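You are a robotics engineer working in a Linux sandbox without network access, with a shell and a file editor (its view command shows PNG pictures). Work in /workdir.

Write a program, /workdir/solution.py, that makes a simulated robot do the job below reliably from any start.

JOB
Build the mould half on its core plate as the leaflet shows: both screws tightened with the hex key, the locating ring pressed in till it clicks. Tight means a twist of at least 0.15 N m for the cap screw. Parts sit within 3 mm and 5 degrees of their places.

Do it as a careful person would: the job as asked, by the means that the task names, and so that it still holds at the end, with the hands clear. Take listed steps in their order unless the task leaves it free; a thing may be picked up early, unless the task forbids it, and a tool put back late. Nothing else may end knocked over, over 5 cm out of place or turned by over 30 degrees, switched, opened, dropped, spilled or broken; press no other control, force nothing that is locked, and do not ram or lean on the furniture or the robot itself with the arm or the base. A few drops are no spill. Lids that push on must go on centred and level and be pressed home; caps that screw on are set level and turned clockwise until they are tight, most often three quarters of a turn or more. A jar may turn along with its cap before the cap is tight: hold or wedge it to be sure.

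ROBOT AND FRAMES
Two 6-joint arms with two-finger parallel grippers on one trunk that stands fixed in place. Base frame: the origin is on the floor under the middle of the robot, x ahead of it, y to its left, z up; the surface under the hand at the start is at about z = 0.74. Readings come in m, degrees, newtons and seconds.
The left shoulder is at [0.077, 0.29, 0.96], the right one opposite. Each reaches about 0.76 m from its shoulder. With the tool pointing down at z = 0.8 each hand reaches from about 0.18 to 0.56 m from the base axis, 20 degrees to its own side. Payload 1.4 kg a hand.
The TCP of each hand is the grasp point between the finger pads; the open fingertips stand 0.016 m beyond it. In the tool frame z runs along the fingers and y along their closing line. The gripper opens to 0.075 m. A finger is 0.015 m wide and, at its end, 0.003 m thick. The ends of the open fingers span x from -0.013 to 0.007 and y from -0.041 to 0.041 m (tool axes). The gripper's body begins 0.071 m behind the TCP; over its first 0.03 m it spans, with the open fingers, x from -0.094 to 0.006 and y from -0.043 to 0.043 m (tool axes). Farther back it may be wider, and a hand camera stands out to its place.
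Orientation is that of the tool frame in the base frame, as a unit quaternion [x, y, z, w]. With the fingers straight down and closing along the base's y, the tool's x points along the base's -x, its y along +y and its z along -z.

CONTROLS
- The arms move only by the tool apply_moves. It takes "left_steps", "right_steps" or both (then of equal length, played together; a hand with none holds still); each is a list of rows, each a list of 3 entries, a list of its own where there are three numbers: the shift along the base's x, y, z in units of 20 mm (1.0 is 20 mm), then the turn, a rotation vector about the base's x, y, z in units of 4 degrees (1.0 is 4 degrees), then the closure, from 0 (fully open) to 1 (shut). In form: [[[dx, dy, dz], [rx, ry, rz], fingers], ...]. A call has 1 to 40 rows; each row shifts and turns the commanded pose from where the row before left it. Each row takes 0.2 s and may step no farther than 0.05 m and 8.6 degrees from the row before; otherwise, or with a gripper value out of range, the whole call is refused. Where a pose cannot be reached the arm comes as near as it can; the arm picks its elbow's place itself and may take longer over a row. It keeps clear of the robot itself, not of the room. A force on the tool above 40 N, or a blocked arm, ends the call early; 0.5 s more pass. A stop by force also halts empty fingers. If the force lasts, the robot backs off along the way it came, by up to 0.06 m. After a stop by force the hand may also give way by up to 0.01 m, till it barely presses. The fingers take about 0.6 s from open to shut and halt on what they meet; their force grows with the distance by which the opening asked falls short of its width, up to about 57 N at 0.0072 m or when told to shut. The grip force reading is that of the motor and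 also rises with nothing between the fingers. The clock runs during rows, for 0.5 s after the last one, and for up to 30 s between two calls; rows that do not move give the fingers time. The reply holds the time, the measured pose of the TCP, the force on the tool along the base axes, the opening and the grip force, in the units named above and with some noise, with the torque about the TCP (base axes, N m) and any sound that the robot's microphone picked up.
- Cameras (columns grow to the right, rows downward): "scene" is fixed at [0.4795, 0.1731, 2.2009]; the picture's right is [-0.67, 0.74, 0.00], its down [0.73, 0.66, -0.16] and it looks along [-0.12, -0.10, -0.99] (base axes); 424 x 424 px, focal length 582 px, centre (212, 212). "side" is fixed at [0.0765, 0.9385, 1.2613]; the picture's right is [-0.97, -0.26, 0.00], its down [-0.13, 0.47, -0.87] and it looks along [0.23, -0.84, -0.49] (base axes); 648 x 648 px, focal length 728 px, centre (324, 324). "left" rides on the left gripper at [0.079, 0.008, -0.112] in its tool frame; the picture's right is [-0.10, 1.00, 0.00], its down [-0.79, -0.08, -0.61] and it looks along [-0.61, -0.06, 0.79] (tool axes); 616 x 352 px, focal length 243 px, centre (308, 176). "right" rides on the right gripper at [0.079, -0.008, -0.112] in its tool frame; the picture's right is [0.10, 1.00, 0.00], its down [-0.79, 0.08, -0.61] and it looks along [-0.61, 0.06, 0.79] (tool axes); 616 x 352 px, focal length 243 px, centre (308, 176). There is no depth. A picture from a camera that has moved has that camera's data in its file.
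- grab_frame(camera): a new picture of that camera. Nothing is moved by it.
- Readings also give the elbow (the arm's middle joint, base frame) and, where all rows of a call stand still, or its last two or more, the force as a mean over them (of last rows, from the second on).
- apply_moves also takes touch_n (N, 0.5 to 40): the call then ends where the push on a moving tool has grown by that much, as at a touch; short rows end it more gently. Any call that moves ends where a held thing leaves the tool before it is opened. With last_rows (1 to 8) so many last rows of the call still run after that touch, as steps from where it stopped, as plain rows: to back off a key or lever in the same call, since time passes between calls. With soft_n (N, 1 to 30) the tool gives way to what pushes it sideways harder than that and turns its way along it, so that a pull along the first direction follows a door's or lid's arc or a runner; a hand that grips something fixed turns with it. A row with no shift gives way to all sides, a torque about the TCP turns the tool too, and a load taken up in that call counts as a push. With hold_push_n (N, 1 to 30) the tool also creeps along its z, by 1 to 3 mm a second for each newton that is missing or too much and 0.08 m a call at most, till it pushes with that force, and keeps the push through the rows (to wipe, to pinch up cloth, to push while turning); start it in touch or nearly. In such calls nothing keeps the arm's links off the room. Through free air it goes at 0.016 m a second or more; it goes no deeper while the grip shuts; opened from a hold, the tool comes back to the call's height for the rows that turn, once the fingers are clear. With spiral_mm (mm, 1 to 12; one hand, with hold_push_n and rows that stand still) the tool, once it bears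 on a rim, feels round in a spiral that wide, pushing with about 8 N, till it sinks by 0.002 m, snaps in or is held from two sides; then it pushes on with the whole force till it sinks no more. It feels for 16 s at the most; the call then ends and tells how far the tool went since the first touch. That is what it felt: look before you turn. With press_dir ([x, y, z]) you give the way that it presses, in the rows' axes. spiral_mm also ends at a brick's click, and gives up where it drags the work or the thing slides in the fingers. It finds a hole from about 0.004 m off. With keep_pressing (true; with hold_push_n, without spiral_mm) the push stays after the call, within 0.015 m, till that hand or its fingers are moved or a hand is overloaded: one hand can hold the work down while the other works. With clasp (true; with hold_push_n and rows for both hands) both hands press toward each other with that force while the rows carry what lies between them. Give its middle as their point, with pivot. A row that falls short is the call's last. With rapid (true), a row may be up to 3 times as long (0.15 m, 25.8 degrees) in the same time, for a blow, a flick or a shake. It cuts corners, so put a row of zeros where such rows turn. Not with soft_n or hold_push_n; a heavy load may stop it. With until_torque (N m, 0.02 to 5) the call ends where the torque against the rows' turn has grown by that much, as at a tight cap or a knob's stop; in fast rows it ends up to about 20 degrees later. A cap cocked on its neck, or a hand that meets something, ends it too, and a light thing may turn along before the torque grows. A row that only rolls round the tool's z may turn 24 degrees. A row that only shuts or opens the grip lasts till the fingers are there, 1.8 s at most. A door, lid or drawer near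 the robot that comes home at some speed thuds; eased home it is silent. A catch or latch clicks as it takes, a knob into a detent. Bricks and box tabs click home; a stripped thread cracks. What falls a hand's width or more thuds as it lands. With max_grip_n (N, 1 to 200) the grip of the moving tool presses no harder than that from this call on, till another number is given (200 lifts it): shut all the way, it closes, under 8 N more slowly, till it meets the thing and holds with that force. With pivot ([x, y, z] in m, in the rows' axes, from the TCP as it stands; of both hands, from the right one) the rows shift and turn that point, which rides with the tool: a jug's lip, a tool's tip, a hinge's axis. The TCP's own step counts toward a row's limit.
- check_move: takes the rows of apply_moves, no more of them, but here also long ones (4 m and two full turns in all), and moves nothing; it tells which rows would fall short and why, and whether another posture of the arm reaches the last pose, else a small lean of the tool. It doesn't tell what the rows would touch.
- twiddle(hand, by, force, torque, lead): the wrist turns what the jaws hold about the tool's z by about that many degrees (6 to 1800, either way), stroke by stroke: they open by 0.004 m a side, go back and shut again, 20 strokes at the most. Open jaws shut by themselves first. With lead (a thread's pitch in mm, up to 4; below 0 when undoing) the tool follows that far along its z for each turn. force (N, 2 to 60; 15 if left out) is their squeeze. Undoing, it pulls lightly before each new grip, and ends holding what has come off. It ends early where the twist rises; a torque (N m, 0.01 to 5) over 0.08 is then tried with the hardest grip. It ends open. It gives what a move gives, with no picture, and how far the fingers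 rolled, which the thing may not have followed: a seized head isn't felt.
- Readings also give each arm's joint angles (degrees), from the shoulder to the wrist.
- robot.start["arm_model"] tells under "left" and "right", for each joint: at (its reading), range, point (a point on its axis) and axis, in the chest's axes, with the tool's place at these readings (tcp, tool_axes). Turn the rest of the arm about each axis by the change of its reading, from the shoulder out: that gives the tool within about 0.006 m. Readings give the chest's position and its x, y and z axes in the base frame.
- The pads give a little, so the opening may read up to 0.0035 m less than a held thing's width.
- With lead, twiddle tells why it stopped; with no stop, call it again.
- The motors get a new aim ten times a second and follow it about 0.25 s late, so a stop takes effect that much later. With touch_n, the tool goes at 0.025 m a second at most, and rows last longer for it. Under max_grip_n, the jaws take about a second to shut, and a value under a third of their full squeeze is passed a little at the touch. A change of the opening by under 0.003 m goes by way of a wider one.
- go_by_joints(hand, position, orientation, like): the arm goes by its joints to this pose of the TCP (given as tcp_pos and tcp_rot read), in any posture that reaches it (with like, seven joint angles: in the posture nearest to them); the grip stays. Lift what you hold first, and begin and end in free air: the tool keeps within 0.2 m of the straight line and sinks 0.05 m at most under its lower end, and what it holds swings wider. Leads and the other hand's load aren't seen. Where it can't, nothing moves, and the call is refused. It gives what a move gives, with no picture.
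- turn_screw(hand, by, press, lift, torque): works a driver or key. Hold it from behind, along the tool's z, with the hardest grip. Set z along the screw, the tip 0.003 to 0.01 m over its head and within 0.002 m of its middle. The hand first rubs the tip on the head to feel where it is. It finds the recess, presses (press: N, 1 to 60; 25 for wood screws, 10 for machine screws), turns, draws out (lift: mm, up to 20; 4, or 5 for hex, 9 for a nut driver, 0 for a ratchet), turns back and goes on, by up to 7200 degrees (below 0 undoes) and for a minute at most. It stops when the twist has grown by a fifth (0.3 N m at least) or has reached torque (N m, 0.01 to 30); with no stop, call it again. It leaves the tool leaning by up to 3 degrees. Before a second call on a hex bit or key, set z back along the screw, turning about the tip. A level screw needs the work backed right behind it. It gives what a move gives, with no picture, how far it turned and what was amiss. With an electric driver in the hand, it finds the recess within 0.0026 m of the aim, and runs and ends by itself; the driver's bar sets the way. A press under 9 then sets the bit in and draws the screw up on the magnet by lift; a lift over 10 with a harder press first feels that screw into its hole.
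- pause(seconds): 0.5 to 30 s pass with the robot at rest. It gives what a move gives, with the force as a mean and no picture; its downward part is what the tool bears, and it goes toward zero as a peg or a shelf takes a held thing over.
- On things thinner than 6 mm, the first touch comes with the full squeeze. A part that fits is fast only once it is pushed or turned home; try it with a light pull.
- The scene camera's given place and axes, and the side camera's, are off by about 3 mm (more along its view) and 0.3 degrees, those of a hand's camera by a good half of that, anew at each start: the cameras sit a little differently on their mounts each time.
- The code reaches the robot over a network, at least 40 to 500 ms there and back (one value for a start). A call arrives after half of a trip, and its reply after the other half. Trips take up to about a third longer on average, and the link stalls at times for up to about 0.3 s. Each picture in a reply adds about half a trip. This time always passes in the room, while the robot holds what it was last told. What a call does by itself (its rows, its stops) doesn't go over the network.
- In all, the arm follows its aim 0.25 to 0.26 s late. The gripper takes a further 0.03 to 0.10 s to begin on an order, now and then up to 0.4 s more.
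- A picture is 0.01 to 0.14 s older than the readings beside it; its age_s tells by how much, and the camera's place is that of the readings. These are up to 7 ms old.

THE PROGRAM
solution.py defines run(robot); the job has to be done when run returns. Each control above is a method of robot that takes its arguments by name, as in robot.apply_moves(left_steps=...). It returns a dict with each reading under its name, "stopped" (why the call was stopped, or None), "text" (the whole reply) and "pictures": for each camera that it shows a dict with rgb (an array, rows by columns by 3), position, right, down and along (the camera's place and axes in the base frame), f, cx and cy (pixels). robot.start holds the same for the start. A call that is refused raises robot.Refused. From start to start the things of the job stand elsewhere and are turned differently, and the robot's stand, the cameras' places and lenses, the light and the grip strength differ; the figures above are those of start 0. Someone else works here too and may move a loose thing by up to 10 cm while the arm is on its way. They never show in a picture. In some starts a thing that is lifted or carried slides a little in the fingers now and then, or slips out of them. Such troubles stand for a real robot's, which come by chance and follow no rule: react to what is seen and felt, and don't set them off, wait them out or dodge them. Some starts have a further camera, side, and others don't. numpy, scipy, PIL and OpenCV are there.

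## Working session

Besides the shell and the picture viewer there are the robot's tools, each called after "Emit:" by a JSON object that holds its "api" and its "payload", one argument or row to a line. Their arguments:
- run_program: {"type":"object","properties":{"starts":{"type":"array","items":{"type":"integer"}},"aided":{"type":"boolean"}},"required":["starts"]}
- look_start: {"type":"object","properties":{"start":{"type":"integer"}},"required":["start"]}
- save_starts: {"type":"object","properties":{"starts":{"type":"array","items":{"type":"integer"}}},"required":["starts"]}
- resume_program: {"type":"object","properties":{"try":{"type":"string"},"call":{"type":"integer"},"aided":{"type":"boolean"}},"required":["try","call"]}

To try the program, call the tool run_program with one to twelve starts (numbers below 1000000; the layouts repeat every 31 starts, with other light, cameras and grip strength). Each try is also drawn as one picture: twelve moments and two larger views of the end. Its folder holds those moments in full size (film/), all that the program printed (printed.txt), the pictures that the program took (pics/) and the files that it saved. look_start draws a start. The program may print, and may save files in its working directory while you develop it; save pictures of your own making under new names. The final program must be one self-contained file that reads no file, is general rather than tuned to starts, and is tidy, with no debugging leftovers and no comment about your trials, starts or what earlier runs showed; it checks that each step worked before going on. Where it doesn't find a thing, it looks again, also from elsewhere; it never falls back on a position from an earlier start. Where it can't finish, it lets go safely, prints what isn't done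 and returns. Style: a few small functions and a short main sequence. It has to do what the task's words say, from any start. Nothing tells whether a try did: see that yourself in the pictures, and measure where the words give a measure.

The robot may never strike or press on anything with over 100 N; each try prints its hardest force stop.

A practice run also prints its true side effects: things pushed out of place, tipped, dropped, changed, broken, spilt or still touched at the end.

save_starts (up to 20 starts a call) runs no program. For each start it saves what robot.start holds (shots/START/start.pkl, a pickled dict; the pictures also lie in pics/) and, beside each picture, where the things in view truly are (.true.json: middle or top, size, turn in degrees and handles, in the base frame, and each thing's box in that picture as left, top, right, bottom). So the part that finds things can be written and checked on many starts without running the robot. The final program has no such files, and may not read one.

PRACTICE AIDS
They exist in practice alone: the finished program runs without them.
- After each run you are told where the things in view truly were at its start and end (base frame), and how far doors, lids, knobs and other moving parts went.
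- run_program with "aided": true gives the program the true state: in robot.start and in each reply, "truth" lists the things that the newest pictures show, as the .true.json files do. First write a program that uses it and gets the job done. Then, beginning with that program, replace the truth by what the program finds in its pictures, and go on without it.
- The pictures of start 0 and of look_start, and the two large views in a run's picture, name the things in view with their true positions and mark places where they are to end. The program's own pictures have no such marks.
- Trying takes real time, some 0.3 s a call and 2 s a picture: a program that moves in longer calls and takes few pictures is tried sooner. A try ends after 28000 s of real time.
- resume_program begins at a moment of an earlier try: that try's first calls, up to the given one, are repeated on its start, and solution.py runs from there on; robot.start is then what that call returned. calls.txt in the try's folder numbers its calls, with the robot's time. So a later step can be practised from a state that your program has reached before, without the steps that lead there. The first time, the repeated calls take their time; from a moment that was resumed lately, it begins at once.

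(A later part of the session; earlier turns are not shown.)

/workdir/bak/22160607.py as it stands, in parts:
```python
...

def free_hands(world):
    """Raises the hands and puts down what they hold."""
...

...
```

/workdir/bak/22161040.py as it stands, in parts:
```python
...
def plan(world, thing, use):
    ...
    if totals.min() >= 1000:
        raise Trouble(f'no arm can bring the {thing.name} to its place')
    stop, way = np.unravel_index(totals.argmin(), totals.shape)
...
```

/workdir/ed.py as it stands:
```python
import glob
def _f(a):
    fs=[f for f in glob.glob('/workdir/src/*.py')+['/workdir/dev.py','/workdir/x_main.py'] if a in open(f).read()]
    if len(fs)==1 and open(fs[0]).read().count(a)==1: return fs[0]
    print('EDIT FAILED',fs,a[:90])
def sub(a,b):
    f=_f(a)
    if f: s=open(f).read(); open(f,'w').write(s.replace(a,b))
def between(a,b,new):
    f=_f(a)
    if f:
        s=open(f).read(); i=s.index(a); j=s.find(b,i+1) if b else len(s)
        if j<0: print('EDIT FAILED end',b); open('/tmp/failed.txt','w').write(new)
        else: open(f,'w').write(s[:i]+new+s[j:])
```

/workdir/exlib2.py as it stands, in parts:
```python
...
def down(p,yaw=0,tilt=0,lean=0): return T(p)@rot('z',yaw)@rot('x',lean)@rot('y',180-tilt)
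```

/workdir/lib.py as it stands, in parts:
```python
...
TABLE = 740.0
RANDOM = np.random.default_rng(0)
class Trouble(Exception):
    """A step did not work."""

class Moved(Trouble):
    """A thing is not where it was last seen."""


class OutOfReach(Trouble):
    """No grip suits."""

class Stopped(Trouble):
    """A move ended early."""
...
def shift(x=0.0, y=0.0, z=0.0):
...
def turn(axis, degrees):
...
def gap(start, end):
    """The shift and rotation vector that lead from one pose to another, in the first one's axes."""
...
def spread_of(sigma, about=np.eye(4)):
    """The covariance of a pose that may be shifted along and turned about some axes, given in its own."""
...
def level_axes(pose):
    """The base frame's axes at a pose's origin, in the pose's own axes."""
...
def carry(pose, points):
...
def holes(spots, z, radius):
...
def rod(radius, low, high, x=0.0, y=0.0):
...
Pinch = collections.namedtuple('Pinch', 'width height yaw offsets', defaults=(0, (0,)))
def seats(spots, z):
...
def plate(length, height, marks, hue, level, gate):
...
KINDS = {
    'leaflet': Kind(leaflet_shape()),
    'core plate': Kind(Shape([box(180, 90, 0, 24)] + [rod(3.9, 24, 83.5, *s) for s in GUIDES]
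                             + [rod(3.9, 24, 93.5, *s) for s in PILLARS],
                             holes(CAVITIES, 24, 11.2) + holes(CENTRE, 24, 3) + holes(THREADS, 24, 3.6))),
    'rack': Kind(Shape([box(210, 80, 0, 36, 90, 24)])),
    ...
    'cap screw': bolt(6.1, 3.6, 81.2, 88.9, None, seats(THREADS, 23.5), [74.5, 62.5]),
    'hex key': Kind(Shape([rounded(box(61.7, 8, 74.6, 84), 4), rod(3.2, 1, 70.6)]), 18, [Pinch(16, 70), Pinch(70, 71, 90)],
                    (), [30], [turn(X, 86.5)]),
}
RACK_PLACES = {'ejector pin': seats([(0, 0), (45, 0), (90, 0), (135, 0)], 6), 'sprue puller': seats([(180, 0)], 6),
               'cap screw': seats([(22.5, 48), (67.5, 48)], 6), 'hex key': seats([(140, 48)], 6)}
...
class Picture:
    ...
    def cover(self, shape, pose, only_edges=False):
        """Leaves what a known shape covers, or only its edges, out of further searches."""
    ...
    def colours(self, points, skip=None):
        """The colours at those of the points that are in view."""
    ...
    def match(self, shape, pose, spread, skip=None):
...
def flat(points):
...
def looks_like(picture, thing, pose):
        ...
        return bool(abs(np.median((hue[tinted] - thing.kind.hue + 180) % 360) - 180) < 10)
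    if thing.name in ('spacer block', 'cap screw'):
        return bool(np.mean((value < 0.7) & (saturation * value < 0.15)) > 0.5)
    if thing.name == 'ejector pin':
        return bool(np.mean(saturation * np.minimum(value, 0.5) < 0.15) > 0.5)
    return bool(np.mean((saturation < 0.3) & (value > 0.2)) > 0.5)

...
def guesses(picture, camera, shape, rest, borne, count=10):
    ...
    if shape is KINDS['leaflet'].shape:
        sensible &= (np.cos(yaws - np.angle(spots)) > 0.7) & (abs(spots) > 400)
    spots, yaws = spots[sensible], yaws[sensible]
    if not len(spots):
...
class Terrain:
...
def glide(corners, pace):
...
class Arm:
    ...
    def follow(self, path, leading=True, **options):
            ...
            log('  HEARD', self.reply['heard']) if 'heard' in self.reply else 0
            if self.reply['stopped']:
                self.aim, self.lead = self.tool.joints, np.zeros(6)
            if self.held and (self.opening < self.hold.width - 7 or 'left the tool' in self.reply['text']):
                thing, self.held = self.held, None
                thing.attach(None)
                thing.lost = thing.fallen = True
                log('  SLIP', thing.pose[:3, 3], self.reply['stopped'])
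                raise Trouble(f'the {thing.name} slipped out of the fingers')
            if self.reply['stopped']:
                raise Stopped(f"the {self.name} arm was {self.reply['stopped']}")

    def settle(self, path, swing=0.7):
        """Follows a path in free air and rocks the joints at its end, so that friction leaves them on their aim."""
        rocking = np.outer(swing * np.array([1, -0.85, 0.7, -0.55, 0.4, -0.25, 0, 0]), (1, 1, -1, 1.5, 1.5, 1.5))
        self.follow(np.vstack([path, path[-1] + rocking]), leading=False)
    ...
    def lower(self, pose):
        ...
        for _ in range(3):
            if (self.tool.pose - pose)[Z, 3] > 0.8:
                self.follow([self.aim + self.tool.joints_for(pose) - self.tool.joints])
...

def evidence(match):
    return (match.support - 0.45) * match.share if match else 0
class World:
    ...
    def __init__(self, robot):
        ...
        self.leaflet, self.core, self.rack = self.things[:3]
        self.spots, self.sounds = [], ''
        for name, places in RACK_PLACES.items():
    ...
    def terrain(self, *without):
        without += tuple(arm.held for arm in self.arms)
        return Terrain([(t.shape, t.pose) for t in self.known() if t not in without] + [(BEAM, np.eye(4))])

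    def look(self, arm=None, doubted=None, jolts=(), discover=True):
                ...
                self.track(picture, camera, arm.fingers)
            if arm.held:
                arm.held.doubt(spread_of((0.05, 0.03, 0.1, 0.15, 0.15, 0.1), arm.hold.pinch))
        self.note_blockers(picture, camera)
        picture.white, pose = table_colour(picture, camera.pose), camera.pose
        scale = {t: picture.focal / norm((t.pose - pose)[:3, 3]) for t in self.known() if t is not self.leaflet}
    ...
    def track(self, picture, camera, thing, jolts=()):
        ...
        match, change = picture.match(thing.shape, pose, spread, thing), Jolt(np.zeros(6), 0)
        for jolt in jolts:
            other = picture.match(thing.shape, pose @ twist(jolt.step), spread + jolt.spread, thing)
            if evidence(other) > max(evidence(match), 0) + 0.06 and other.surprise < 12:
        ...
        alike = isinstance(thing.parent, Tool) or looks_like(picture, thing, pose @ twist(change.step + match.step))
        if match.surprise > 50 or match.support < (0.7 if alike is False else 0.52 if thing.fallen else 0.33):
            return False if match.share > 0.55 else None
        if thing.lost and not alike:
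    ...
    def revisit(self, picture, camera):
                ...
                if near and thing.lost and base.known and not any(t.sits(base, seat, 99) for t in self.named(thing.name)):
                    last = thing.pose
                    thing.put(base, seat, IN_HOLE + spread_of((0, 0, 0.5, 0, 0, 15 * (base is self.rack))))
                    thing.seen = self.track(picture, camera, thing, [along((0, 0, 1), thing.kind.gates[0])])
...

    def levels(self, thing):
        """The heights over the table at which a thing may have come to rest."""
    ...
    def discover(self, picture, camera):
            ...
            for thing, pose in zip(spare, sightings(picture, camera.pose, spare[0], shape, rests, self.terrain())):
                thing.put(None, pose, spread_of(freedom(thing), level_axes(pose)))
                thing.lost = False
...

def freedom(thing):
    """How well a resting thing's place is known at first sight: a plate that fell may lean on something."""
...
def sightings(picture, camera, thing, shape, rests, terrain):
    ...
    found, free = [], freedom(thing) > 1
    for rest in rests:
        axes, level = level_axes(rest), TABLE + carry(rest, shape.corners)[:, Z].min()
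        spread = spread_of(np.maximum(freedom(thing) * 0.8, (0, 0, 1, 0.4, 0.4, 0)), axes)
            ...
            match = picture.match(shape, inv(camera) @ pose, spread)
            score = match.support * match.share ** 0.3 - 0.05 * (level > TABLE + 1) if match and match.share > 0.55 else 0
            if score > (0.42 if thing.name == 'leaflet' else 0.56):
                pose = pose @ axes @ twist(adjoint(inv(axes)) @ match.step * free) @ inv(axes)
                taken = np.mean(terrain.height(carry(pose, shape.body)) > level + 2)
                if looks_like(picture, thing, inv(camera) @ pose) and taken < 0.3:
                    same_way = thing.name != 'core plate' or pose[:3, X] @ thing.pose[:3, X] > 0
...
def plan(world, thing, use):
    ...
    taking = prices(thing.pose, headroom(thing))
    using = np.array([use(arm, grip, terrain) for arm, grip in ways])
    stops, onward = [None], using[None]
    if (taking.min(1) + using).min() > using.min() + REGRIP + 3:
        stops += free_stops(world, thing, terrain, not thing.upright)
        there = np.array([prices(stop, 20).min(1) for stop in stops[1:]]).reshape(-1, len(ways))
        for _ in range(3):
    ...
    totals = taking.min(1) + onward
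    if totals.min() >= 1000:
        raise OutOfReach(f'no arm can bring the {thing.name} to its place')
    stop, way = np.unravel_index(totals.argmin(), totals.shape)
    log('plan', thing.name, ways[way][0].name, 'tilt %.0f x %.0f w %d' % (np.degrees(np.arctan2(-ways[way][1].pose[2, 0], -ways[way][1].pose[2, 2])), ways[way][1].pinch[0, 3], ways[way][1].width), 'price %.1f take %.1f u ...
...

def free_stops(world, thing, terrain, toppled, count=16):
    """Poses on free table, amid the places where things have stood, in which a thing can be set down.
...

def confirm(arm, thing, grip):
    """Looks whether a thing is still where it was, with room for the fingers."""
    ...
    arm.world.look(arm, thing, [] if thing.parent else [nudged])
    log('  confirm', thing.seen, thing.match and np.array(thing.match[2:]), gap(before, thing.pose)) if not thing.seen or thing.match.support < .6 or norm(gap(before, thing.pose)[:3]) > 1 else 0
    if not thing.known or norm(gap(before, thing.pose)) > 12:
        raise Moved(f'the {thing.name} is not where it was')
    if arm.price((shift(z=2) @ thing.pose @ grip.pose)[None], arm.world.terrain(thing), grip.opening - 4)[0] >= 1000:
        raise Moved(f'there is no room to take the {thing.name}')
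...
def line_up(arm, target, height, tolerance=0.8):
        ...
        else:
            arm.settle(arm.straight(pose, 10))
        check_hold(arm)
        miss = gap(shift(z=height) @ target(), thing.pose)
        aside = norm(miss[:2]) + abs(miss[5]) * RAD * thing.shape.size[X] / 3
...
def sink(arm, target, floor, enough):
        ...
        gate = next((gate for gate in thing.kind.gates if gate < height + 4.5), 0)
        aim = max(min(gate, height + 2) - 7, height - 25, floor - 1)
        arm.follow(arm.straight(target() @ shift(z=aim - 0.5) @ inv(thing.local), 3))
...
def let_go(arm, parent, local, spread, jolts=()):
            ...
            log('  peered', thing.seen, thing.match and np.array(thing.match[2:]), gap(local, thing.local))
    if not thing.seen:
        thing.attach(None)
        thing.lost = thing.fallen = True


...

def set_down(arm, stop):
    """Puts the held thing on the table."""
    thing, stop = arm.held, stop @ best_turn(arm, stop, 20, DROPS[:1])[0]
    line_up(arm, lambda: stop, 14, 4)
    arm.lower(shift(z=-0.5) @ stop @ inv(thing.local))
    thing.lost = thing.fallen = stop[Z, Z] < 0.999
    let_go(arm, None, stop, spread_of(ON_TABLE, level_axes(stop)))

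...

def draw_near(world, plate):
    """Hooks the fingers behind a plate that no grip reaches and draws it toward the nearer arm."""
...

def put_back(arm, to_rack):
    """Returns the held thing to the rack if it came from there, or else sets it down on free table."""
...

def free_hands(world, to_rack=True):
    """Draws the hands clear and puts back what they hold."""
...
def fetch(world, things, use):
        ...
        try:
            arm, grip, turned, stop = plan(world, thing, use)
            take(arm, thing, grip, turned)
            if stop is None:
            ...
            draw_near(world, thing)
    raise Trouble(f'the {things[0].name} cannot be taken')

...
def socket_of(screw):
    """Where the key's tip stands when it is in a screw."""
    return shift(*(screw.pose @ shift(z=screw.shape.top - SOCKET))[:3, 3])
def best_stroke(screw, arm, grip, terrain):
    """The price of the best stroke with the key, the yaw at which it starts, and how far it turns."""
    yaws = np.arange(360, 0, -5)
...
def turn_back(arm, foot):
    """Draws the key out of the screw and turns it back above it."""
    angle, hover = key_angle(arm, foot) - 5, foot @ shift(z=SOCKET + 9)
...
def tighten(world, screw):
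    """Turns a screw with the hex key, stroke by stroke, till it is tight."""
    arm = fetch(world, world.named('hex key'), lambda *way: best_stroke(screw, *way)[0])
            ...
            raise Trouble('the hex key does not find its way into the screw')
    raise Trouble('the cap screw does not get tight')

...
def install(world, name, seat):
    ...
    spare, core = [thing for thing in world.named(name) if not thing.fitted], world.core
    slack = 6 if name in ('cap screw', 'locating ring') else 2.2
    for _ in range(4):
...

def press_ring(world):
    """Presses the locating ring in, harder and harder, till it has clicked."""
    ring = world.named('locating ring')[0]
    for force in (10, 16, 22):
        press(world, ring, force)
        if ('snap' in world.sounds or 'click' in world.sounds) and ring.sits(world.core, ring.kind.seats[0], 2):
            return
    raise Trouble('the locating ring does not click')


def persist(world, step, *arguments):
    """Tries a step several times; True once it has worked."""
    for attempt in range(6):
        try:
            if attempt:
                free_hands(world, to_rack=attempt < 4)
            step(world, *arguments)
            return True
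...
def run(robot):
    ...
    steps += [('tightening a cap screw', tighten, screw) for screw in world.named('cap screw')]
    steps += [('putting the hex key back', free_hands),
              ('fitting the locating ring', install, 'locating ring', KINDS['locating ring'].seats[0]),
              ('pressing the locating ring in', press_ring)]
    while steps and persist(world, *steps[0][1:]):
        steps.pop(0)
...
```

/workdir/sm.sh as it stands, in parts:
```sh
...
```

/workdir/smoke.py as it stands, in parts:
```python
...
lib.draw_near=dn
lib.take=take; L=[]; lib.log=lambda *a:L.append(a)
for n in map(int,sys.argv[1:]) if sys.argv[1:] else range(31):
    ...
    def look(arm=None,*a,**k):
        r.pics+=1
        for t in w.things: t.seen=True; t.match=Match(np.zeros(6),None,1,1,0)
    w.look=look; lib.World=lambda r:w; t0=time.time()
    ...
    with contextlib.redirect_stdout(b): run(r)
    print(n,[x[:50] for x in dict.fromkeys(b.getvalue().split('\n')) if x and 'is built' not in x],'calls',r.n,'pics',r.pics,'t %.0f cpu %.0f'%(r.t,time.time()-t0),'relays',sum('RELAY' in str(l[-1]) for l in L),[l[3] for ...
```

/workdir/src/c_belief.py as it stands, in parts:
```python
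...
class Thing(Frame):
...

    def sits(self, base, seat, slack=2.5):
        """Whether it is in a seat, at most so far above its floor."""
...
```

```bash
cd /workdir; sed 's/np.float64//g; s/array//g; s/, dtype=float32//; s/  */ /g' runs/012_start25/out.txt | cut -c1-210
```

```text
90 38 75 ((222.5), (0.0), ([-68., 63., -55.]), ([ 159.5 , -100.28, 845.21])) right hand would fall short: row 29, 30, 31, 32, 33, 34, 35, 36, 37, 38, 39 (row 29: the arm would meet the robot's body; short by 0.
90 38 62 ((222.5), (0.0), ([-68. , 56.5, -55. ]), ([ 166. , -100.28, 845.21])) right hand would fall short: row 29, 30, 31, 32, 33, 34, 35, 36, 37, 38, 39 (row 29: the arm would meet the robot's body; short by 
90 38 30 ((222.5), (11.0), ([ 6., 45., -101.]), ([ 177.5 , -186.91, 835.9 ])) right hand would fall short: row 29, 30, 31, 32, 33, 34, 35, 36, 37, 38, 39 (row 29: the arm would meet the robot's body; short by 0
90 38 0 ((222.5), (11.0), ([ 6., 45., -101.]), ([ 177.5 , -186.91, 835.9 ])) right hand would fall short: row 29, 30, 31, 32, 33, 34, 35, 36, 37, 38, 39 (row 29: the arm would meet the robot's body; short by 0.
90 20 75 ((290.0), (87.2), ([ 6.3, 40.2, 17. ]), ([249.8 , -80.11, 881.87])) right hand would fall short: row 1, 2, 3, 4, 5, 6, 7, 8, 9, 10, 11, 12, 13, 14, 15, 16, 17, 18, 19, 20, 21, 22, 23, 24, 25, 26, 27, 2
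90 0 75 ((290.0), (87.6), ([-8.5, 40.2, 17. ]), ([249.8, -71.5, 883. ])) right hand would fall short: row 1, 2, 3, 4, 5, 6, 7, 8, 9, 10, 11, 12, 13, 14, 15, 16, 17, 18, 19, 20, 21, 22, 23, 24, 25, 26, 27, 28, 2
90 0 62 ((290.0), (93.8), ([-8.5, 33.7, 17. ]), ([256.3, -71.5, 883. ])) right hand would fall short: row 1, 2, 3, 4, 5, 6, 7, 8, 9, 10, 11, 12, 13, 14, 15, 16, 17, 18, 19, 20, 21, 22, 23, 24, 25, 26, 27, 28, 2
90 0 0 ((290.0), (123.8), ([-8.5, 2.7, 17. ]), ([287.3, -71.5, 883. ])) right hand would fall short: row 1, 2, 3, 4, 5, 6, 7, 8, 9, 10, 11, 12, 13, 14, 15, 16, 17, 18, 19, 20, 21, 22, 23, 24, 25, 26, 27, 28, 29
90 52 75 ((222.5), (0.0), ([-68., 63., -55.]), ([159.5 , -41.48, 847.45])) right hand would fall short: row 29, 30, 31, 32, 33, 34, 35, 36, 37, 38, 39 (row 29: the arm would meet the robot's body; short by 0.00
0 0 40 ((330.0), (159.5), ([ 6.3, 20. , 17. ]), ([323.7, -60. , 883. ])) right hand would fall short: row 1, 2, 3, 4, 5, 6, 7, 8, 9, 10, 11, 12, 13, 14, 15, 16, 17, 18, 19, 20, 21, 22, 23, 24, 25, 26, 27, 28, 2
0 -12 40 ((330.0), (156.5), ([ 6.3, 20. , 17. ]), ([320.3 , -60. , 884.68])) right hand would fall short: row 1, 2, 3, 4, 5, 6, 7, 8, 9, 10, 11, 12, 13, 14, 15, 16, 17, 18, 19, 20, 21, 22, 23, 24, 25, 26, 27, 2
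0 -25 40 ((330.0), (153.8), ([ 6.3, 20. , 17. ]), ([317.11, -60. , 887.26])) right hand would fall short: row 1, 14, 15, 16, 17, 18, 19, 20, 21, 22, 23, 24, 25, 26, 27, 28, 29, 30, 31, 32, 33, 34, 35, 36, 37, 3
0 20 40 ((330.0), (120.8), ([ 88.59, -21. , -105.06]), ([ 210.82, -101. , 968.42])) right hand would fall short: row 1, 2, 3, 4, 5, 6, 7, 8, 9, 10, 11, 12, 13, 14, 15, 16, 17, 18, 19, 20, 21, 22, 23, 24, 25, 26
0 10 40 ((330.0), (144.3), ([ 88.59, -21. , -105.06]), ([ 224.51, -101. , 988.08])) right hand would fall short: row 1, 2, 3, 4, 5, 6, 7, 8, 9, 10, 11, 12, 13, 14, 15, 16, 17, 18, 19, 20, 21, 22, 23, 24, 25, 26
45 20 40 ((330.0), (135.5), ([ 88.59, 5. , -105.06]), ([ 242.19, -160.74, 968.42])) right hand would fall short: row 1, 2, 3, 4, 5, 6, 7, 8, 9, 10, 11, 12, 13, 14, 15, 16, 17, 18, 19, 20, 21, 22, 23, 24, 25, 26
END calls 15 real 12 cpu 1
```

```bash
cd /workdir; grep -h -A2 "turned.*stopped" runs/011_start1[0236]/out.txt runs/011_start{4,23}/out.txt | sed 's/  */ /g' | sed -E 's/\[[^]]*\] \[[^]]*\] \[/[/' | cut -c1-130 | head -24; grep -h "screw ends" runs/011*/out.txt | sed 's/  */ /g'| head -12; grep -h HEARD runs/01*/out.txt | sed -E 's/\[[0-9]+\]//; s/[0-9.]+//g' | sort | uniq -c
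```

```text
[1862] turned 60 [-0.03, 0.07, 0.01] stopped in row 12 (right hand): the torque grew by the amount asked; the commanded pose is no
[1863] turned 51 [-0.14, 0.2, 0.1] 
[1864] turned 53 [0.04, -0.13, 0.32] 
--
[1615] turned 60 [-0.08, 0.1, -0.03] stopped in row 12 (right hand): the torque grew by the amount asked; the commanded pose is no
[1616] turned 47 [-0.2, 0.12, 0.12] 
[1617] turned 48 [-0.11, 0.09, 0.34] 
--
[697] turned 135 [-0.04, 0.04, -0.04] stopped in row 11 (right hand): the torque grew by the amount asked; the commanded pose is n
[698] turned 109 [-0.04, 0.04, 0.05] 
[699] turned 110 [0.09, -0.2, 0.36] 
--
[1500] turned 195 [0.03, 0.0, -0.01] stopped in row 17 (right hand): the torque grew by the amount asked; the commanded pose is no
[1501] turned 141 [0.02, 0.03, 0.05] 
[1502] turned 143 [0.04, -0.01, 0.08] 
--
[1515] turned 195 [0.01, 0.03, -0.03] stopped in row 18 (right hand): the torque grew by the amount asked; the commanded pose is n
[1516] turned 141 [0.07, -0.01, 0.07] 
[1517] turned 143 [-0.02, -0.08, 0.14] 
--
[643] turned 195 [0.01, -0.03, 0.02] stopped in row 8 (right hand): the torque grew by the amount asked; the commanded pose is now
[644] turned 93 [-0.03, -0.15, 0.18] 
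[645] turned 95 [0.01, -0.3, 0.3] 
--
[1868] screw ends True [72.24 2.02 16.49] [0.78 0.29 7.69]
[2592] screw ends None [-73.75 -0.26 16.8 ] [0.12 0.19 2.33]
[1621] screw ends None [73.8 0.04 16.8 ] None
[2563] screw ends None [-74.04 0.22 16.8 ] None
[703] screw ends True [74.31 0.77 16.77] [0.84 0.3 0.98]
[1536] screw ends True [-73.18 0.95 17.06] [ 0.92 0.32 22.94]
[650] screw ends True [73.75 0.22 16.79] [0.76 0.31 0.25]
[1512] screw ends None [-74.03 0.08 16.8 ] None
[1489] screw ends True [73.48 1.2 16.67] [0.75 0.27 1.62]
[558] screw ends True [73.91 -0.25 16.9 ] [0.75 0.29 0.51]
[820] screw ends True [74.02 -0.54 16.84] [0.69 0.2 0.07]
      5    HEARD snap
      3    HEARD thud
```

```bash
cd /workdir; cat > src/j_screw.py <<'EOF'


# ---------------------------------------------------------------- turning the screws

SOCKET, PITCH, HOME = 5.5, 1.25, 16.8
TIGHT = 0.32  # N m as read: the twist that the job asks for, and more than the joints' friction on top
SPANS = (186, 126, 66)  # whole sixths of a turn and the key's play in the socket


def socket_of(screw):
    """Where the key's tip stands when it is in a screw."""
    return shift(*(screw.pose @ shift(z=screw.shape.top - SOCKET))[:3, 3])


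def is_in(key, screw):
    x, y, z = gap(socket_of(screw), key.pose)[:3]
    log('  in?', np.array([x, y, z]))
    return abs(z) < 2.7 and np.hypot(x, y) < 5.5


def best_stroke(screw, arm, grip, terrain):
    """The price of the best stroke with the key, the yaw at which it starts, and how far it turns."""
    yaws = np.arange(360, 0, -3)
    prices = np.tile(access(arm, terrain, socket_of(screw) @ turn(Z, yaws), grip, 14)[:, 0], 2)
    poor_view = 25 * (grip.width > 60) + 25 * (grip.pose[Z, X] > -0.45) + 5 * (grip.pose[Z, X] < -0.88)
    options = []
    for span in SPANS:
        worst = np.lib.stride_tricks.sliding_window_view(prices, span // 3 + 1)[:len(yaws)].max(1)
        options.append((worst.min() + poor_view + 1200 / span, yaws[worst.argmin()], span))
    return min(options)


def turning(arm, foot, angles, force):
    """The path that turns the key clockwise about its tip, pressing it down."""
    return [arm.pressing(arm.tool.joints_for(foot @ turn(Z, -angle) @ inv(arm.held.local)), foot[:3, 3], force)
            for angle in angles]


def key_angle(arm, foot):
    return (30 - gap(foot, arm.held.pose)[5]) % 360 - 30


def key_twist(arm):
    return abs(arm.reply[arm.name + '_moment'][Z])


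def sweep(arm, foot, end, force):
    """Turns the key on to an angle, and in small steps once it meets resistance; True if the screw is tight."""
    start = key_angle(arm, foot)
    try:
        arm.follow(turning(arm, foot, np.linspace(start, end, int(abs(end - start) / 5) + 2), force), until_torque=0.7 * TIGHT)
        if key_twist(arm) < TIGHT / 2:
            return False
    except Stopped as stop:
        if 'torque' not in str(stop):
            raise
    for angle in key_angle(arm, foot) + np.arange(1.2, 14, 1.2):
        arm.follow(turning(arm, foot, [angle] * 3, 4))
        log('  twist %.0f' % angle, arm.reply[arm.name + '_moment'])
        if key_twist(arm) > TIGHT:
            return True
    return False


def land(arm, foot):
    """Sets the key's tip on the screw's head and presses lightly."""
    path = arm.straight(foot @ shift(z=SOCKET - 2) @ inv(arm.held.local), 3)
    arm.follow([*path, *(arm.pressing(path[-1], foot[:3, 3], force) for force in (0.8, 1.6, 2.5, 2.5))])


def turn_back(arm, foot):
    """Draws the key out of the screw and turns it back above it."""
    angle, lift = key_angle(arm, foot) - 5, SOCKET + 8
    path = turning(arm, foot, [angle + 3, angle], 0)
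    arm.follow(path + [turning(arm, foot @ shift(z=height), [angle], 0)[0] for height in np.linspace(3, lift + 1, 4)])
    for _ in range(2):
        if gap(foot, arm.held.pose)[Z] < SOCKET + 3:
            log('  sticks', gap(foot, arm.held.pose))
            arm.rise(10, 5)
    arm.settle(glide([arm.aim] + turning(arm, foot @ shift(z=lift), np.linspace(angle, 0, 12), 0), 30))


def tighten(world, screw):
    """Turns a screw with the hex key, stroke by stroke, till it is tight."""
    arm = fetch(world, world.named('hex key'), lambda *way: best_stroke(screw, *way)[0])
    key, (_, start, span) = arm.held, best_stroke(screw, arm, arm.hold, world.terrain())
    log('stroke', _, start, span)
    gripped, felt, misses = key.local, None, 0

    def foot():
        """Where to aim the key's tip: as the camera shows it, or as it was felt when it last went in."""
        aside = (0, 0) if felt is None else np.clip(gap(felt, key.local)[:2], -3.5, 3.5)
        return socket_of(screw) @ turn(Z, start) @ shift(*aside)
    screw.doubt(spread_of((0.2, 0.2, 1.5, 0.1, 0.1, 0)))
    for count in range(8 + 2900 // span):
        key.doubt(spread_of((0.4, 0.05, 0.4, 0.3, 0.8 + misses, 0.3), arm.hold.pinch))
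        screw.doubt(spread_of((0.1, 0.1, 0.3 + misses, 0.1, 0.1, 0)))
        line_up(arm, foot, SOCKET + 8)
        land(arm, foot())
        aimed, direct, tight = gap(socket_of(screw) @ turn(Z, start), foot())[:2], is_in(key, screw), False
        if count and not direct:
            wiggle(arm, foot, 3 + 1.3 * misses, 3.2)
        if not direct and not is_in(key, screw):
            tight = sweep(arm, foot() @ shift(z=SOCKET - 2), 62, 3.2)
        if is_in(key, screw):
            found = aimed if direct else 0.3 * aimed - 0.7 * gap(key.pose, socket_of(screw))[:2]
            felt, misses = key.local @ shift(*-found), 0
            tight = tight or sweep(arm, foot() @ shift(z=-1), span, 2)
            screw.local = shift(z=max(-PITCH * (span - 6) / 360, HOME - screw.local[Z, 3])) @ screw.local
        else:
            felt, misses, tight = None, misses + 1, False
        log('STROKE', count, misses, 'direct' if direct else 'search', 'aim', aimed, 'key', gap(gripped, key.local)[[0, 1, 2, 4]], 'screw', screw.local[:3, 3], 'end', gap(foot(), key.pose)[:3], tight)
        turn_back(arm, foot())
        if tight:
            return check_screw(arm, screw)
        if misses == 5 or norm(gap(gripped, key.local)[:3]) > 11:
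            raise Trouble('the hex key needs a new grip')
    raise Trouble('the cap screw does not get tight')


def check_screw(arm, screw):
    """Sees that a screw's head has come down on the clamp plate; the last twist may have turned the mould."""
    core = screw.parent
    core.doubt(spread_of((3, 3, 0, 0, 0, 5)))
    screw.put(core, shift(*screw.local[:2, 3], HOME), IN_HOLE)
    arm.world.look(arm, screw, [along((0, 0, 1), 9)])
    log('  screw ends', screw.seen, screw.local[:3, 3], screw.match and np.array(screw.match[2:]))
    if screw.local[Z, 3] > HOME + 2:
        raise Trouble('the cap screw sticks before it is down')
EOF
python - <<'EOF'
from ed import *
sub("[Pinch(16, 70), Pinch(70, 71, 90)],\n                    (), [30]","\n                    [Pinch(16, 64, 0, (0, -10)), Pinch(70, 69, 90)], (), [30]")
sub("rod(3.2, 1, 70.6)]), 18, \n","rod(3.2, 1, 70.6)]), 18,\n")
sub("""        else:
            arm.settle(arm.straight(pose, 10))
        check_hold(arm)""","""        elif attempt or norm(gap(pose, arm.tool.pose)) > 2:
            arm.settle(arm.straight(pose, 10))
        check_hold(arm)""")
# lower
sub("            if (self.tool.pose - pose)[Z, 3] > 0.8:","            if 0.8 < (self.tool.pose - pose)[Z, 3] < 5:")
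# robot body
sub("""            if self.reply['stopped']:
                self.aim, self.lead = self.tool.joints, np.zeros(6)
""","""            cramped = "the robot's body" in self.reply['text']
            if self.reply['stopped'] or cramped:
                self.aim, self.lead = self.tool.joints, np.zeros(6)
""")
sub("""                raise Stopped(f"the {self.name} arm was {self.reply['stopped']}")
""","""                raise Stopped(f"the {self.name} arm was {self.reply['stopped']}")
            if cramped:
                self.world.beam = shift(4) @ self.world.beam
                raise Moved(f"the {self.name} arm needs more room from the robot's body")
""")
sub("""class Moved(Trouble):
    \"\"\"A thing is not where it was last seen.\"\"\"""","""class Moved(Trouble):
    \"\"\"Things do not stand as they were thought to.\"\"\"""")
sub("self.spots, self.sounds = [], ''","self.beam, self.spots, self.sounds = shift(2), [], ''")
sub("+ [(BEAM, np.eye(4))])","+ [(BEAM, self.beam)])")
between("class OutOfReach(Trouble):","class Stopped","")
sub("raise OutOfReach(f'no arm can bring","raise Trouble(f'no arm can bring")
# sink
sub("aim = max(min(gate, height + 2) - 7, height - 25, floor - 1)","aim = max(min(gate, height + 2) - 7, height - (7 if stuck else 25), floor - 1)")
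# stops
sub("""        stops += free_stops(world, thing, terrain, not thing.upright)
        there = np.array([prices(stop, 20).min(1)""","""        stops += rack_stops(world, thing) + table_stops(world, thing, terrain, attitudes(thing))
        there = np.array([prices(stop, 35).min(1)""")
between("def free_stops(","    for rest in rests:\n        corners",'''def rack_stops(world, thing):
    """The poses in which a thing from the rack can be put back into its hole."""
    if world.rack not in thing.holes or not world.rack.known:
        return []
    return list(world.rack.pose @ thing.holes[world.rack] @ turn(Z, np.arange(0, 180, 180 if thing.round else 30)))


def attitudes(thing):
    """How a thing may be set down. One that has toppled may be let go leaning, to tip over into the next rest."""
    leans = (11, -11, 100)[:2 + (thing.pose[Z, Z] < -0.9)] if thing.kind.falls and thing.name not in RACK_PLACES else ()
    if thing.upright:
        return thing.rests(thing.name in RACK_PLACES)
    return thing.rests(True) + [thing.resting(turn(Y, lean)) for lean in leans]


def table_stops(world, thing, terrain, rests, count=16):
    """Poses on free table, amid the places where things have stood, in which a thing can be set down."""
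    stops, shoulders = [], np.array([flat(arm.tool.shoulder[:3, 3]) for arm in world.arms])
    first, second = (shoulders[abs(shoulders - flat(t.pose[:3, 3])).argmin()] for t in (thing, world.core))
''')
between("def set_down(","    line_up(arm, lambda: stop, 14, 4)",'''def set_down(arm, stop):
    """Puts the held thing on the table or into the rack."""
    thing, rack = arm.held, arm.world.rack
    if carry(stop, thing.shape.corners)[:, Z].min() > TABLE + 3:
        return fit(arm, rack, inv(rack.pose) @ stop)
    stop = stop @ best_turn(arm, stop, 20, DROPS[:1])[0]
''')
sub("thing.lost = thing.fallen = stop[Z, Z] < 0.999","thing.lost = thing.fallen = stop[Z, Z] < 0.999 or rack in thing.holes")
between("def draw_near(","def free_hands(",'''def shove(world, plate):
    """Pushes a plate that is hard to reach along the table to where it is easier; False if that doesn't pay."""
    terrain, options = world.terrain(plate), []

    def taking(places):
        return np.min([access(arm, terrain, places @ turned, grip, 20)[:, 0]
                       for arm, grip, turned in itertools.product(world.arms, grips(plate), plate.symmetries)], 0)
    now = taking(plate.pose[None])[0]
    for side in plate.pose @ turn(Z, np.array([90, -90])) @ shift(45, 0, 1.5) if now > 25 else ():
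        pushes = side @ shift(-np.arange(0, 100, 5))
        places = pushes[:-3] @ inv(side) @ plate.pose
        free = (terrain.height(carry(places, plate.shape.edges[:, :3]), 1) == TABLE).all(1).cumprod()
        prices = np.convolve(taking(places) + 1000 * (1 - free), (0.5, 0.5), 'valid')
        for arm, yaw, tilt in itertools.product(world.arms, (0, 180), STEEP + (-25, -35, -45)):
            way = pushes[:prices.argmin() + 4] @ turn(Z, yaw) @ np.matmul(*fingertips(tilt))
            hindrance = arm.price(np.r_[shift(z=35) @ way[:1], way], terrain, 40).max()
            options.append((prices.min() + hindrance / (1 if hindrance >= 1000 else 3) + abs(tilt) / 30, arm, way))
    price, arm, way = min(options, key=lambda option: option[0], default=(now, None, None))
    if price > min(now, 1000) - 12:
        return False
    log('shove', len(way), now, price, way[-1][:2, 3] - way[0][:2, 3])
    arm.closure = 1 - 40 / OPENING
    arm.travel(shift(z=35) @ way[0], settle=True)
    confirm(arm, plate)
    arm.lower(way[0])
    arm.follow(arm.straight(way[-1], 4))
    arm.follow(arm.straight(shift(z=45) @ way[-3], 8))
    plate.lost = True
    world.look(arm)
    return True


def put_back(arm, to_rack):
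    """Returns the held thing to the rack if it came from there, or else sets it down on free table."""
    thing, world, terrain = arm.held, arm.world, arm.world.terrain()
    rests = thing.rests(True) + attitudes(thing) + [thing.resting(np.eye(4))]
    for stops in itertools.chain([rack_stops(world, thing)] * to_rack,
                                 (table_stops(world, thing, terrain, [rest]) for rest in rests)):
        prices = [access(arm, terrain, stop @ thing.symmetries, arm.hold, 35).min() for stop in stops]
        if min(prices, default=1000) < 1000:
            return set_down(arm, stops[np.argmin(prices)])
    raise Trouble(f'there is no place to put the {thing.name} down')


''')
between("        try:\n            arm, grip, turned, stop = plan","    raise Trouble(f'the {things[0].name} cannot be taken')",'''        try:
            if thing.flat and not thing.parent and shove(world, thing):
                continue
            arm, grip, turned, stop = plan(world, thing, use)
            take(arm, thing, grip, turned)
            if stop is None:
                return arm
            set_down(arm, stop)
        except Moved as news:
            print(news)
''')
sub("""    if totals.min() >= 1000:
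""","""    if totals.min() >= 1000:
        peer(world, thing.pose[:3, 3])
""")
sub("""    using = np.array([use(arm, grip, terrain) for arm, grip in ways])
""","""    using = np.array([use(arm, grip, terrain) for arm, grip in ways]) + RANDOM.uniform(0, 2 * world.setbacks, len(ways))
""")
sub("self.beam, self.spots, self.sounds = shift(2), [], ''","self.beam, self.spots, self.sounds, self.setbacks = shift(2), [], '', 0")
between("    for attempt in range(6):\n        try:\n            if attempt:","            step(world",'''    for world.setbacks in range(6):
        try:
            if world.setbacks:
                free_hands(world)
''')
sub("def free_hands(world, to_rack=True):","def free_hands(world):")
sub("            put_back(arm, to_rack)","            put_back(arm, to_rack=world.setbacks < 4)")
EOF
grep -n "free_stops\|OutOfReach\|draw_near" src/*.py *.py | grep -v "^lib\|^solution" | cut -c1-100
```

```text
smoke.py:30:_dn=lib.draw_near
smoke.py:34:lib.draw_near=dn
smoke.py:39:        if t is not w.leaflet: t.put(None,free_stops(w,t,w.terrain(),False)[0],np.eye(6)
```

```bash
cd /workdir; python - <<'EOF'
from ed import *
sub("""    for world.setbacks in range(6):
        try:
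            if world.setbacks:
""","""    for attempt in range(6):
        world.setbacks = attempt
        try:
            if attempt:
""")
between("def confirm(","    log('  confirm'",'''def confirm(arm, thing, grip=None):
    """Looks whether a thing is still where it was, with room for a grip."""
    before = thing.pose
    arm.world.look(arm, thing, [] if thing.parent else [nudged(thing)])
''')
sub("""    if arm.price((shift(z=2) @ thing.pose @ grip.pose)[None], arm.world.terrain(thing), grip.opening - 4)[0] >= 1000:""",
"""    if grip and arm.price(shift(z=[2]) @ thing.pose @ grip.pose, arm.world.terrain(thing), grip.opening - 4)[0] >= 1000:""")
sub("def evidence(match):",'''def nudged(thing):
    """The jolt of a loose thing that has been pushed a little."""
    return Jolt(np.zeros(6), spread_of(freedom(thing), level_axes(thing.pose)))


def evidence(match):''')
sub("""        for jolt in jolts:
            other = picture""","""        if match and not (jolts or thing.parent or thing.lost) and match.support < 0.55 < match.share:
            jolts = [nudged(thing)]
        for jolt in jolts:
            other = picture""")
sub("""        if match.surprise > 50 or match.support < (0.7 if alike is False else 0.52 if thing.fallen else 0.33):
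""","""        needed = 0.7 if alike is False else 0.52 if thing.fallen or thing.lost else 0.31 + match.surprise / 150
        if match.surprise > 50 or match.support < needed:
""")
between("                thing.put(None, pose, spread_of(freedom(thing), level_axes(pose)))","def freedom(",'''                if self.adopt(picture, camera, thing, None, pose, spread_of(freedom(thing), level_axes(pose))):
                    self.note_blockers(picture, camera)
                    picture.cover(shape, inv(camera.pose) @ thing.pose)

    def adopt(self, picture, camera, thing, parent, local, spread, jolts=()):
        """Puts a missing thing at a place if the picture bears that out."""
        last = thing.pose
        thing.put(parent, local, spread)
        thing.seen = thing is self.leaflet or self.track(picture, camera, thing, jolts)
        log('  found' if thing.seen else '  not', thing.name, getattr(parent, 'name', ''), thing.pose[:3, 3], thing.pose[2, 2].round(1), thing.match and np.array(thing.match[2:]))
        thing.lost = not thing.seen
        if thing.lost:
            thing.put(None, last, IN_HOLE)
        return thing.seen


''')
between("                    last = thing.pose\n                    thing.put(base, seat","    def levels(",'''                    spread = IN_HOLE + spread_of((0, 0, 0.5, 0, 0, 15 * (base is self.rack)))
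                    thing.fallen = not self.adopt(picture, camera, thing, base, seat, spread, [along((0, 0, 1), thing.kind.gates[0])])

''')
sub("""            score = match.support * match.share ** 0.3 - 0.05 * (level > TABLE + 1) if match and match.share > 0.55 else 0
""","""            odd = 0.05 * (level > TABLE + 1) + 0.04 * (rest[Z, Z] < 0.9 and thing.name not in RACK_PLACES)
            score = match.support * match.share ** 0.3 - odd if match and match.share > 0.55 else 0
""")
sub("if looks_like(picture, thing, inv(camera) @ pose) and taken < 0.3:","if taken < 0.3 and looks_like(picture, thing, inv(camera) @ pose):")
sub("""    if thing.name in ('spacer block', 'cap screw'):
        return bool(np.mean((value < 0.7) & (saturation * value < 0.15)) > 0.5)
""","""    if thing.name in ('spacer block', 'cap screw'):
        around = picture.colours(carry(pose, 1.7 * thing.shape.edges[:200, :3] - 0.7 * thing.shape.corners.mean(0)))
        light = np.quantile(around / picture.white, 0.75) if thing.lost and len(around) and not thing.round else 1
        return bool(np.mean((value < 0.7 * light) & (saturation * value < 0.15)) > 0.5)
""")
sub("""        sensible &= (np.cos(yaws - np.angle(spots)) > 0.7) & (abs(spots) > 400)
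""","""        behind = ((flat(camera[:3, 3]) - spots) / np.exp(1j * yaws)).real / (camera[Z, 3] - TABLE)
        sensible &= (np.cos(yaws - np.angle(spots)) > 0.7) & (abs(spots) > 400) & (behind < 0.47)
""")
sub("""            if arm.held:
                arm.held.doubt(spread_of((0.05, 0.03, 0.1, 0.15, 0.15, 0.1), arm.hold.pinch))
""","""            if arm.held:
                arm.held.doubt(spread_of((0.05, 0.03, 0.1, 0.15, 0.15, 0.1), arm.hold.pinch))
                self.core.doubt(spread_of((0.15, 0.15, 0, 0, 0, 0.15)))
""")
between("def press_ring(","def persist(",'''def press_ring(world):
    """Sets the locating ring in and presses it, harder and harder, till it has clicked."""
    ring = world.named('locating ring')[0]
    for force in (10, 16, 22):
        ring.fitted = False
        install(world, ring.name, ring.kind.seats[0])
        press(world, ring, force)
        if ('snap' in world.sounds or 'click' in world.sounds) and ring.seen is not False:
            return
        if ring.seen is False:
            ring.lose()
    raise Trouble('the locating ring does not click')


''')
sub("""    steps += [('putting the hex key back', free_hands),
              ('fitting the locating ring', install, 'locating ring', KINDS['locating ring'].seats[0]),
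              ('pressing the locating ring in', press_ring)]
""","""    steps += [('putting the hex key back', free_hands), ('pressing the locating ring in', press_ring)]
""")
sub("slack = 6 if name in ('cap screw', 'locating ring') else 2.2","slack = 7 if name in ('cap screw', 'locating ring') else 2.2")
sub("    def sits(self, base, seat, slack=2.5):",'''    def lose(self):
        """It may have fallen anywhere near its last place."""
        self.attach(None)
        self.lost = self.fallen = True

    def sits(self, base, seat, slack=2.5):''')
sub("""                thing.attach(None)
                thing.lost = thing.fallen = True
                log('  SLIP'""","""                thing.lose()
                log('  SLIP'""")
sub("""        thing.attach(None)
        thing.lost = thing.fallen = True
        raise Trouble(f'the fingers missed""","""        thing.lose()
        raise Trouble(f'the fingers missed""")
sub("""    if not thing.seen:
        thing.attach(None)
        thing.lost = thing.fallen = True
""","""    if not thing.seen:
        thing.lose()
""")
s=open('smoke.py').read()
a=s.index('_dn=lib.draw_near'); b=s.index('lib.take=take')
s=s[:a]+'''_dn=lib.shove
def dn(w,p):
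    if not _dn(w,p): return False
    d=[l for l in L if l[0]=='shove'][-1][4]; p.local=shift(*d*(1-13/norm(d)))@p.local; p.lost=False; return True
lib.shove=dn
_land=lib.land
lib.land=lambda arm,foot: arm.follow(arm.straight(foot@inv(arm.held.local),3))
'''+s[b:]
s=s.replace("free_stops(w,t,w.terrain(),False)[0]","table_stops(w,t,w.terrain(),t.rests(False))[0]").replace("for t in w.things: t.seen=True;","for t in w.things: t.seen=True; t.lost=t.lost and t is w.leaflet;").replace("[l for l in L if l[0] in('  route','  PRICE')][:3]","[l for l in L if l[0] in('  route','  PRICE','shove')][:3]")
s=s.replace("[l[3] for l in L if l[0]=='stroke']","[l[3] if l[0]=='stroke' else l[2][0]+l[3].replace(' ','')[4:] for l in L if l[0]=='stroke' or l[:2]==('plan','hex key')]").replace("'calls',r.n,'pics',r.pics,'t %.0f cpu %.0f'%(r.t,time.time()-t0),","'calls',r.n+r.pics,")
open('smoke.py','w').write(s)
EOF
time sh sm.sh >/dev/null; cat /tmp/s1 /tmp/s2 | sed "s/'//g; s/ \[\]//g; s/ False//" | sed -E 's/(\.[0-9])[0-9]+/\1/g'| cut -c1-220
```

```text
0 calls 500 relays 0 [r45x0w16, 66, 126]
1 [the hex key needs a new grip] calls 613 relays 0 [r52x0w16, 126, r52x0w16, 126, r45x0w16, 126, 126, r30x0w16, 126]
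2 [the hex key needs a new grip, Not done: tightening a cap screw, putting the hex ] calls 969 relays 1 [r30x0w16, 126, r30x0w16, 126, r30x0w16, 126, r38x0w16, 126, l45x0w16, 126, r30x0w16, 126, r30x0w16, 126, r30x0w16, 
3 [the hex key needs a new grip, Not done: tightening a cap screw, putting the hex ] calls 753 relays 1 [r38x0w16, 66, 126, r38x0w16, 126, r38x0w16, 126, r30x0w16, 126, r30x0w16, 126, r30x0w16, 126]
4 [the hex key needs a new grip, Not done: tightening a cap screw, putting the hex ] calls 989 relays 0 [r30x0w16, 126, r30x0w16, 126, r30x0w16, 126, r30x0w16, 126, r38x0w16, 126, l38x0w16, 126, 126, l30x0w16, 126, l30x0
5 [the hex key needs a new grip, Not done: tightening a cap screw, putting the hex ] calls 735 relays 0 [r45x0w16, 126, 126, r38x0w16, 126, r30x0w16, 126, r30x0w16, 126, r30x-10w16, 126, r38x0w16, 126]
6 [the hex key needs a new grip, Not done: tightening a cap screw, tightening a cap] calls 747 relays 2 [r20x0w16, l52x0w16, 66, l58x0w16, 66, l52x0w16, 66, l58x0w16, 66, l52x0w16, 66, l45x0w16, 66] [(shove, 19, 2000.6, 
7 [the hex key needs a new grip, Not done: tightening a cap screw, putting the hex ] calls 734 relays 0 [r38x0w16, 126, 126, r30x0w16, 186, r38x0w16, 126, r38x0w16, 126, r38x-10w16, 126, l45x0w16, 126]
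8 [the hex key needs a new grip] calls 736 relays 1 [r30x0w16, 126, r30x0w16, 126, r30x-10w16, 126, r30x0w16, 126, l30x-10w16, 126, r52x0w16, 126] [(  route, 7, 2024.0), (  route, 7, 2026.0)]
9 [the hex key needs a new grip, Not done: tightening a cap screw, putting the hex ] calls 733 relays 0 [r30x0w16, 126, 126, r30x0w16, 126, r30x0w16, 126, r30x0w16, 126, r38x0w16, 126, r38x0w16, 126]
10 [the hex key needs a new grip] calls 617 relays 2 [r58x0w16, 126, 66, r52x0w16, 66, r45x0w16, 66]
11 calls 522 relays 0 [r30x0w16, 126, r58x0w16, 126]
12 [the hex key needs a new grip, Not done: tightening a cap screw, tightening a cap] calls 726 relays 1 [r38x0w70, r52x0w16, 126, r52x0w16, 126, r52x0w16, 126, r58x0w16, 126, r52x0w16, 126, r58x0w16, 126]
13 [the hex key needs a new grip, Not done: tightening a cap screw, putting the hex ] calls 737 relays 0 [r30x0w16, 126, 186, r30x0w16, 186, r30x0w16, 186, r30x0w16, 186, l38x0w16, 126, l30x0w16, 126]
14 [the hex key needs a new grip, Not done: tightening a cap screw, putting the hex ] calls 731 relays 0 [r38x0w16, 126, 126, r30x0w16, 186, r30x0w16, 186, r38x0w16, 126, r30x0w16, 186, r38x0w16, 126]
15 [the hex key needs a new grip, Not done: tightening a cap screw, tightening a cap] calls 722 relays 1 [r30x0w16, 126, r38x0w16, 126, r38x0w16, 126, r30x0w16, 126, r30x-10w16, 126, r38x0w16, 126]
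16 [the hex key needs a new grip, Not done: tightening a cap screw, tightening a cap] calls 708 relays 0 [r30x0w16, 186, r30x0w16, 186, r30x0w16, 186, r30x-10w16, 186, r30x0w16, 186, r30x0w16, 186]
17 [the hex key needs a new grip, Not done: tightening a cap screw, tightening a cap] calls 724 relays 1 [r20x0w70, r45x0w16, 66, r52x0w16, 66, r45x0w16, 66, r45x0w16, 66, l45x0w16, 126, l30x-10w16, 126]
18 [the hex key needs a new grip, Not done: tightening a cap screw, tightening a cap] calls 718 relays 1 [r30x0w70, r45x0w16, 66, r45x0w16, 66, r58x0w16, 66, r45x0w16, 66, r52x0w16, 66, l52x0w16, 66]
19 [the hex key needs a new grip, Not done: tightening a cap screw, tightening a cap] calls 705 relays 0 [r30x0w16, 126, r30x0w16, 126, r30x0w16, 126, r30x0w16, 126, r38x0w16, 126, r38x0w16, 126]
20 [the hex key needs a new grip] calls 750 relays 2 [r38x0w16, 126, r52x0w16, 66, r52x0w16, 66, r52x0w16, 66, r52x-10w16, 66, l38x-10w16, 66]
21 [the hex key needs a new grip, Not done: tightening a cap screw, putting the hex ] calls 753 relays 1 [r38x0w16, 66, 126, r30x0w16, 126, r38x0w16, 126, r30x0w16, 126, r30x-10w16, 126, r45x0w16, 126]
22 [the hex key needs a new grip, Not done: tightening a cap screw, tightening a cap] calls 727 relays 1 [r30x0w16, 186, r30x0w16, 186, r30x0w16, 186, r30x0w16, 186, r30x0w16, 186, r30x0w16, 186]
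23 [the hex key needs a new grip, Not done: tightening a cap screw, tightening a cap] calls 702 relays 0 [r52x0w16, 66, r58x0w16, 66, r52x-10w16, 66, r52x0w16, 66, r58x0w16, 66, r52x0w16, 66]
24 [the hex key needs a new grip] calls 619 relays 2 [r58x0w16, 126, 126, r45x0w16, 126, r38x0w16, 126]
25 [the hex key needs a new grip, Not done: tightening a cap screw, tightening a cap] calls 728 relays 1 [r30x0w16, 186, r30x0w16, 186, r30x0w16, 186, r30x0w16, 186, r30x-10w16, 186, r38x0w16, 186]
26 [the hex key needs a new grip] calls 731 relays 0 [r58x0w16, 66, r58x0w16, 66, r52x0w16, 66, r58x0w16, 66, l45x0w16, 66, 126, l30x0w16, 126] [(shove, 19, 1017.6, 1.5, array([-86.5,  24.5]))]
27 [the hex key needs a new grip, Not done: tightening a cap screw, tightening a cap] calls 705 relays 0 [r30x0w16, 126, r30x0w16, 126, r30x0w16, 126, r30x0w16, 126, r30x0w16, 126, r30x0w16, 126]
28 [the hex key needs a new grip] calls 703 relays 0 [r52x0w16, 66, l58x0w16, 126, l58x0w16, 126, l58x0w16, 126, l30x0w16, 126, 126]
29 [the hex key needs a new grip, Not done: tightening a cap screw, tightening a cap] calls 755 relays 3 [r30x0w70, r58x0w16, 66, r58x0w16, 66, r58x0w16, 66, r52x0w16, 66, l58x0w16, 66, r58x-10w16, 66]
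30 [the hex key needs a new grip, Not done: tightening a cap screw, tightening a cap] calls 707 relays 0 [r30x0w16, 126, r30x0w16, 126, r30x0w16, 126, r30x0w16, 126, r30x0w16, 126, r38x0w16, 126]
real	1m54.823s
user	3m42.540s
sys	0m1.433s
```

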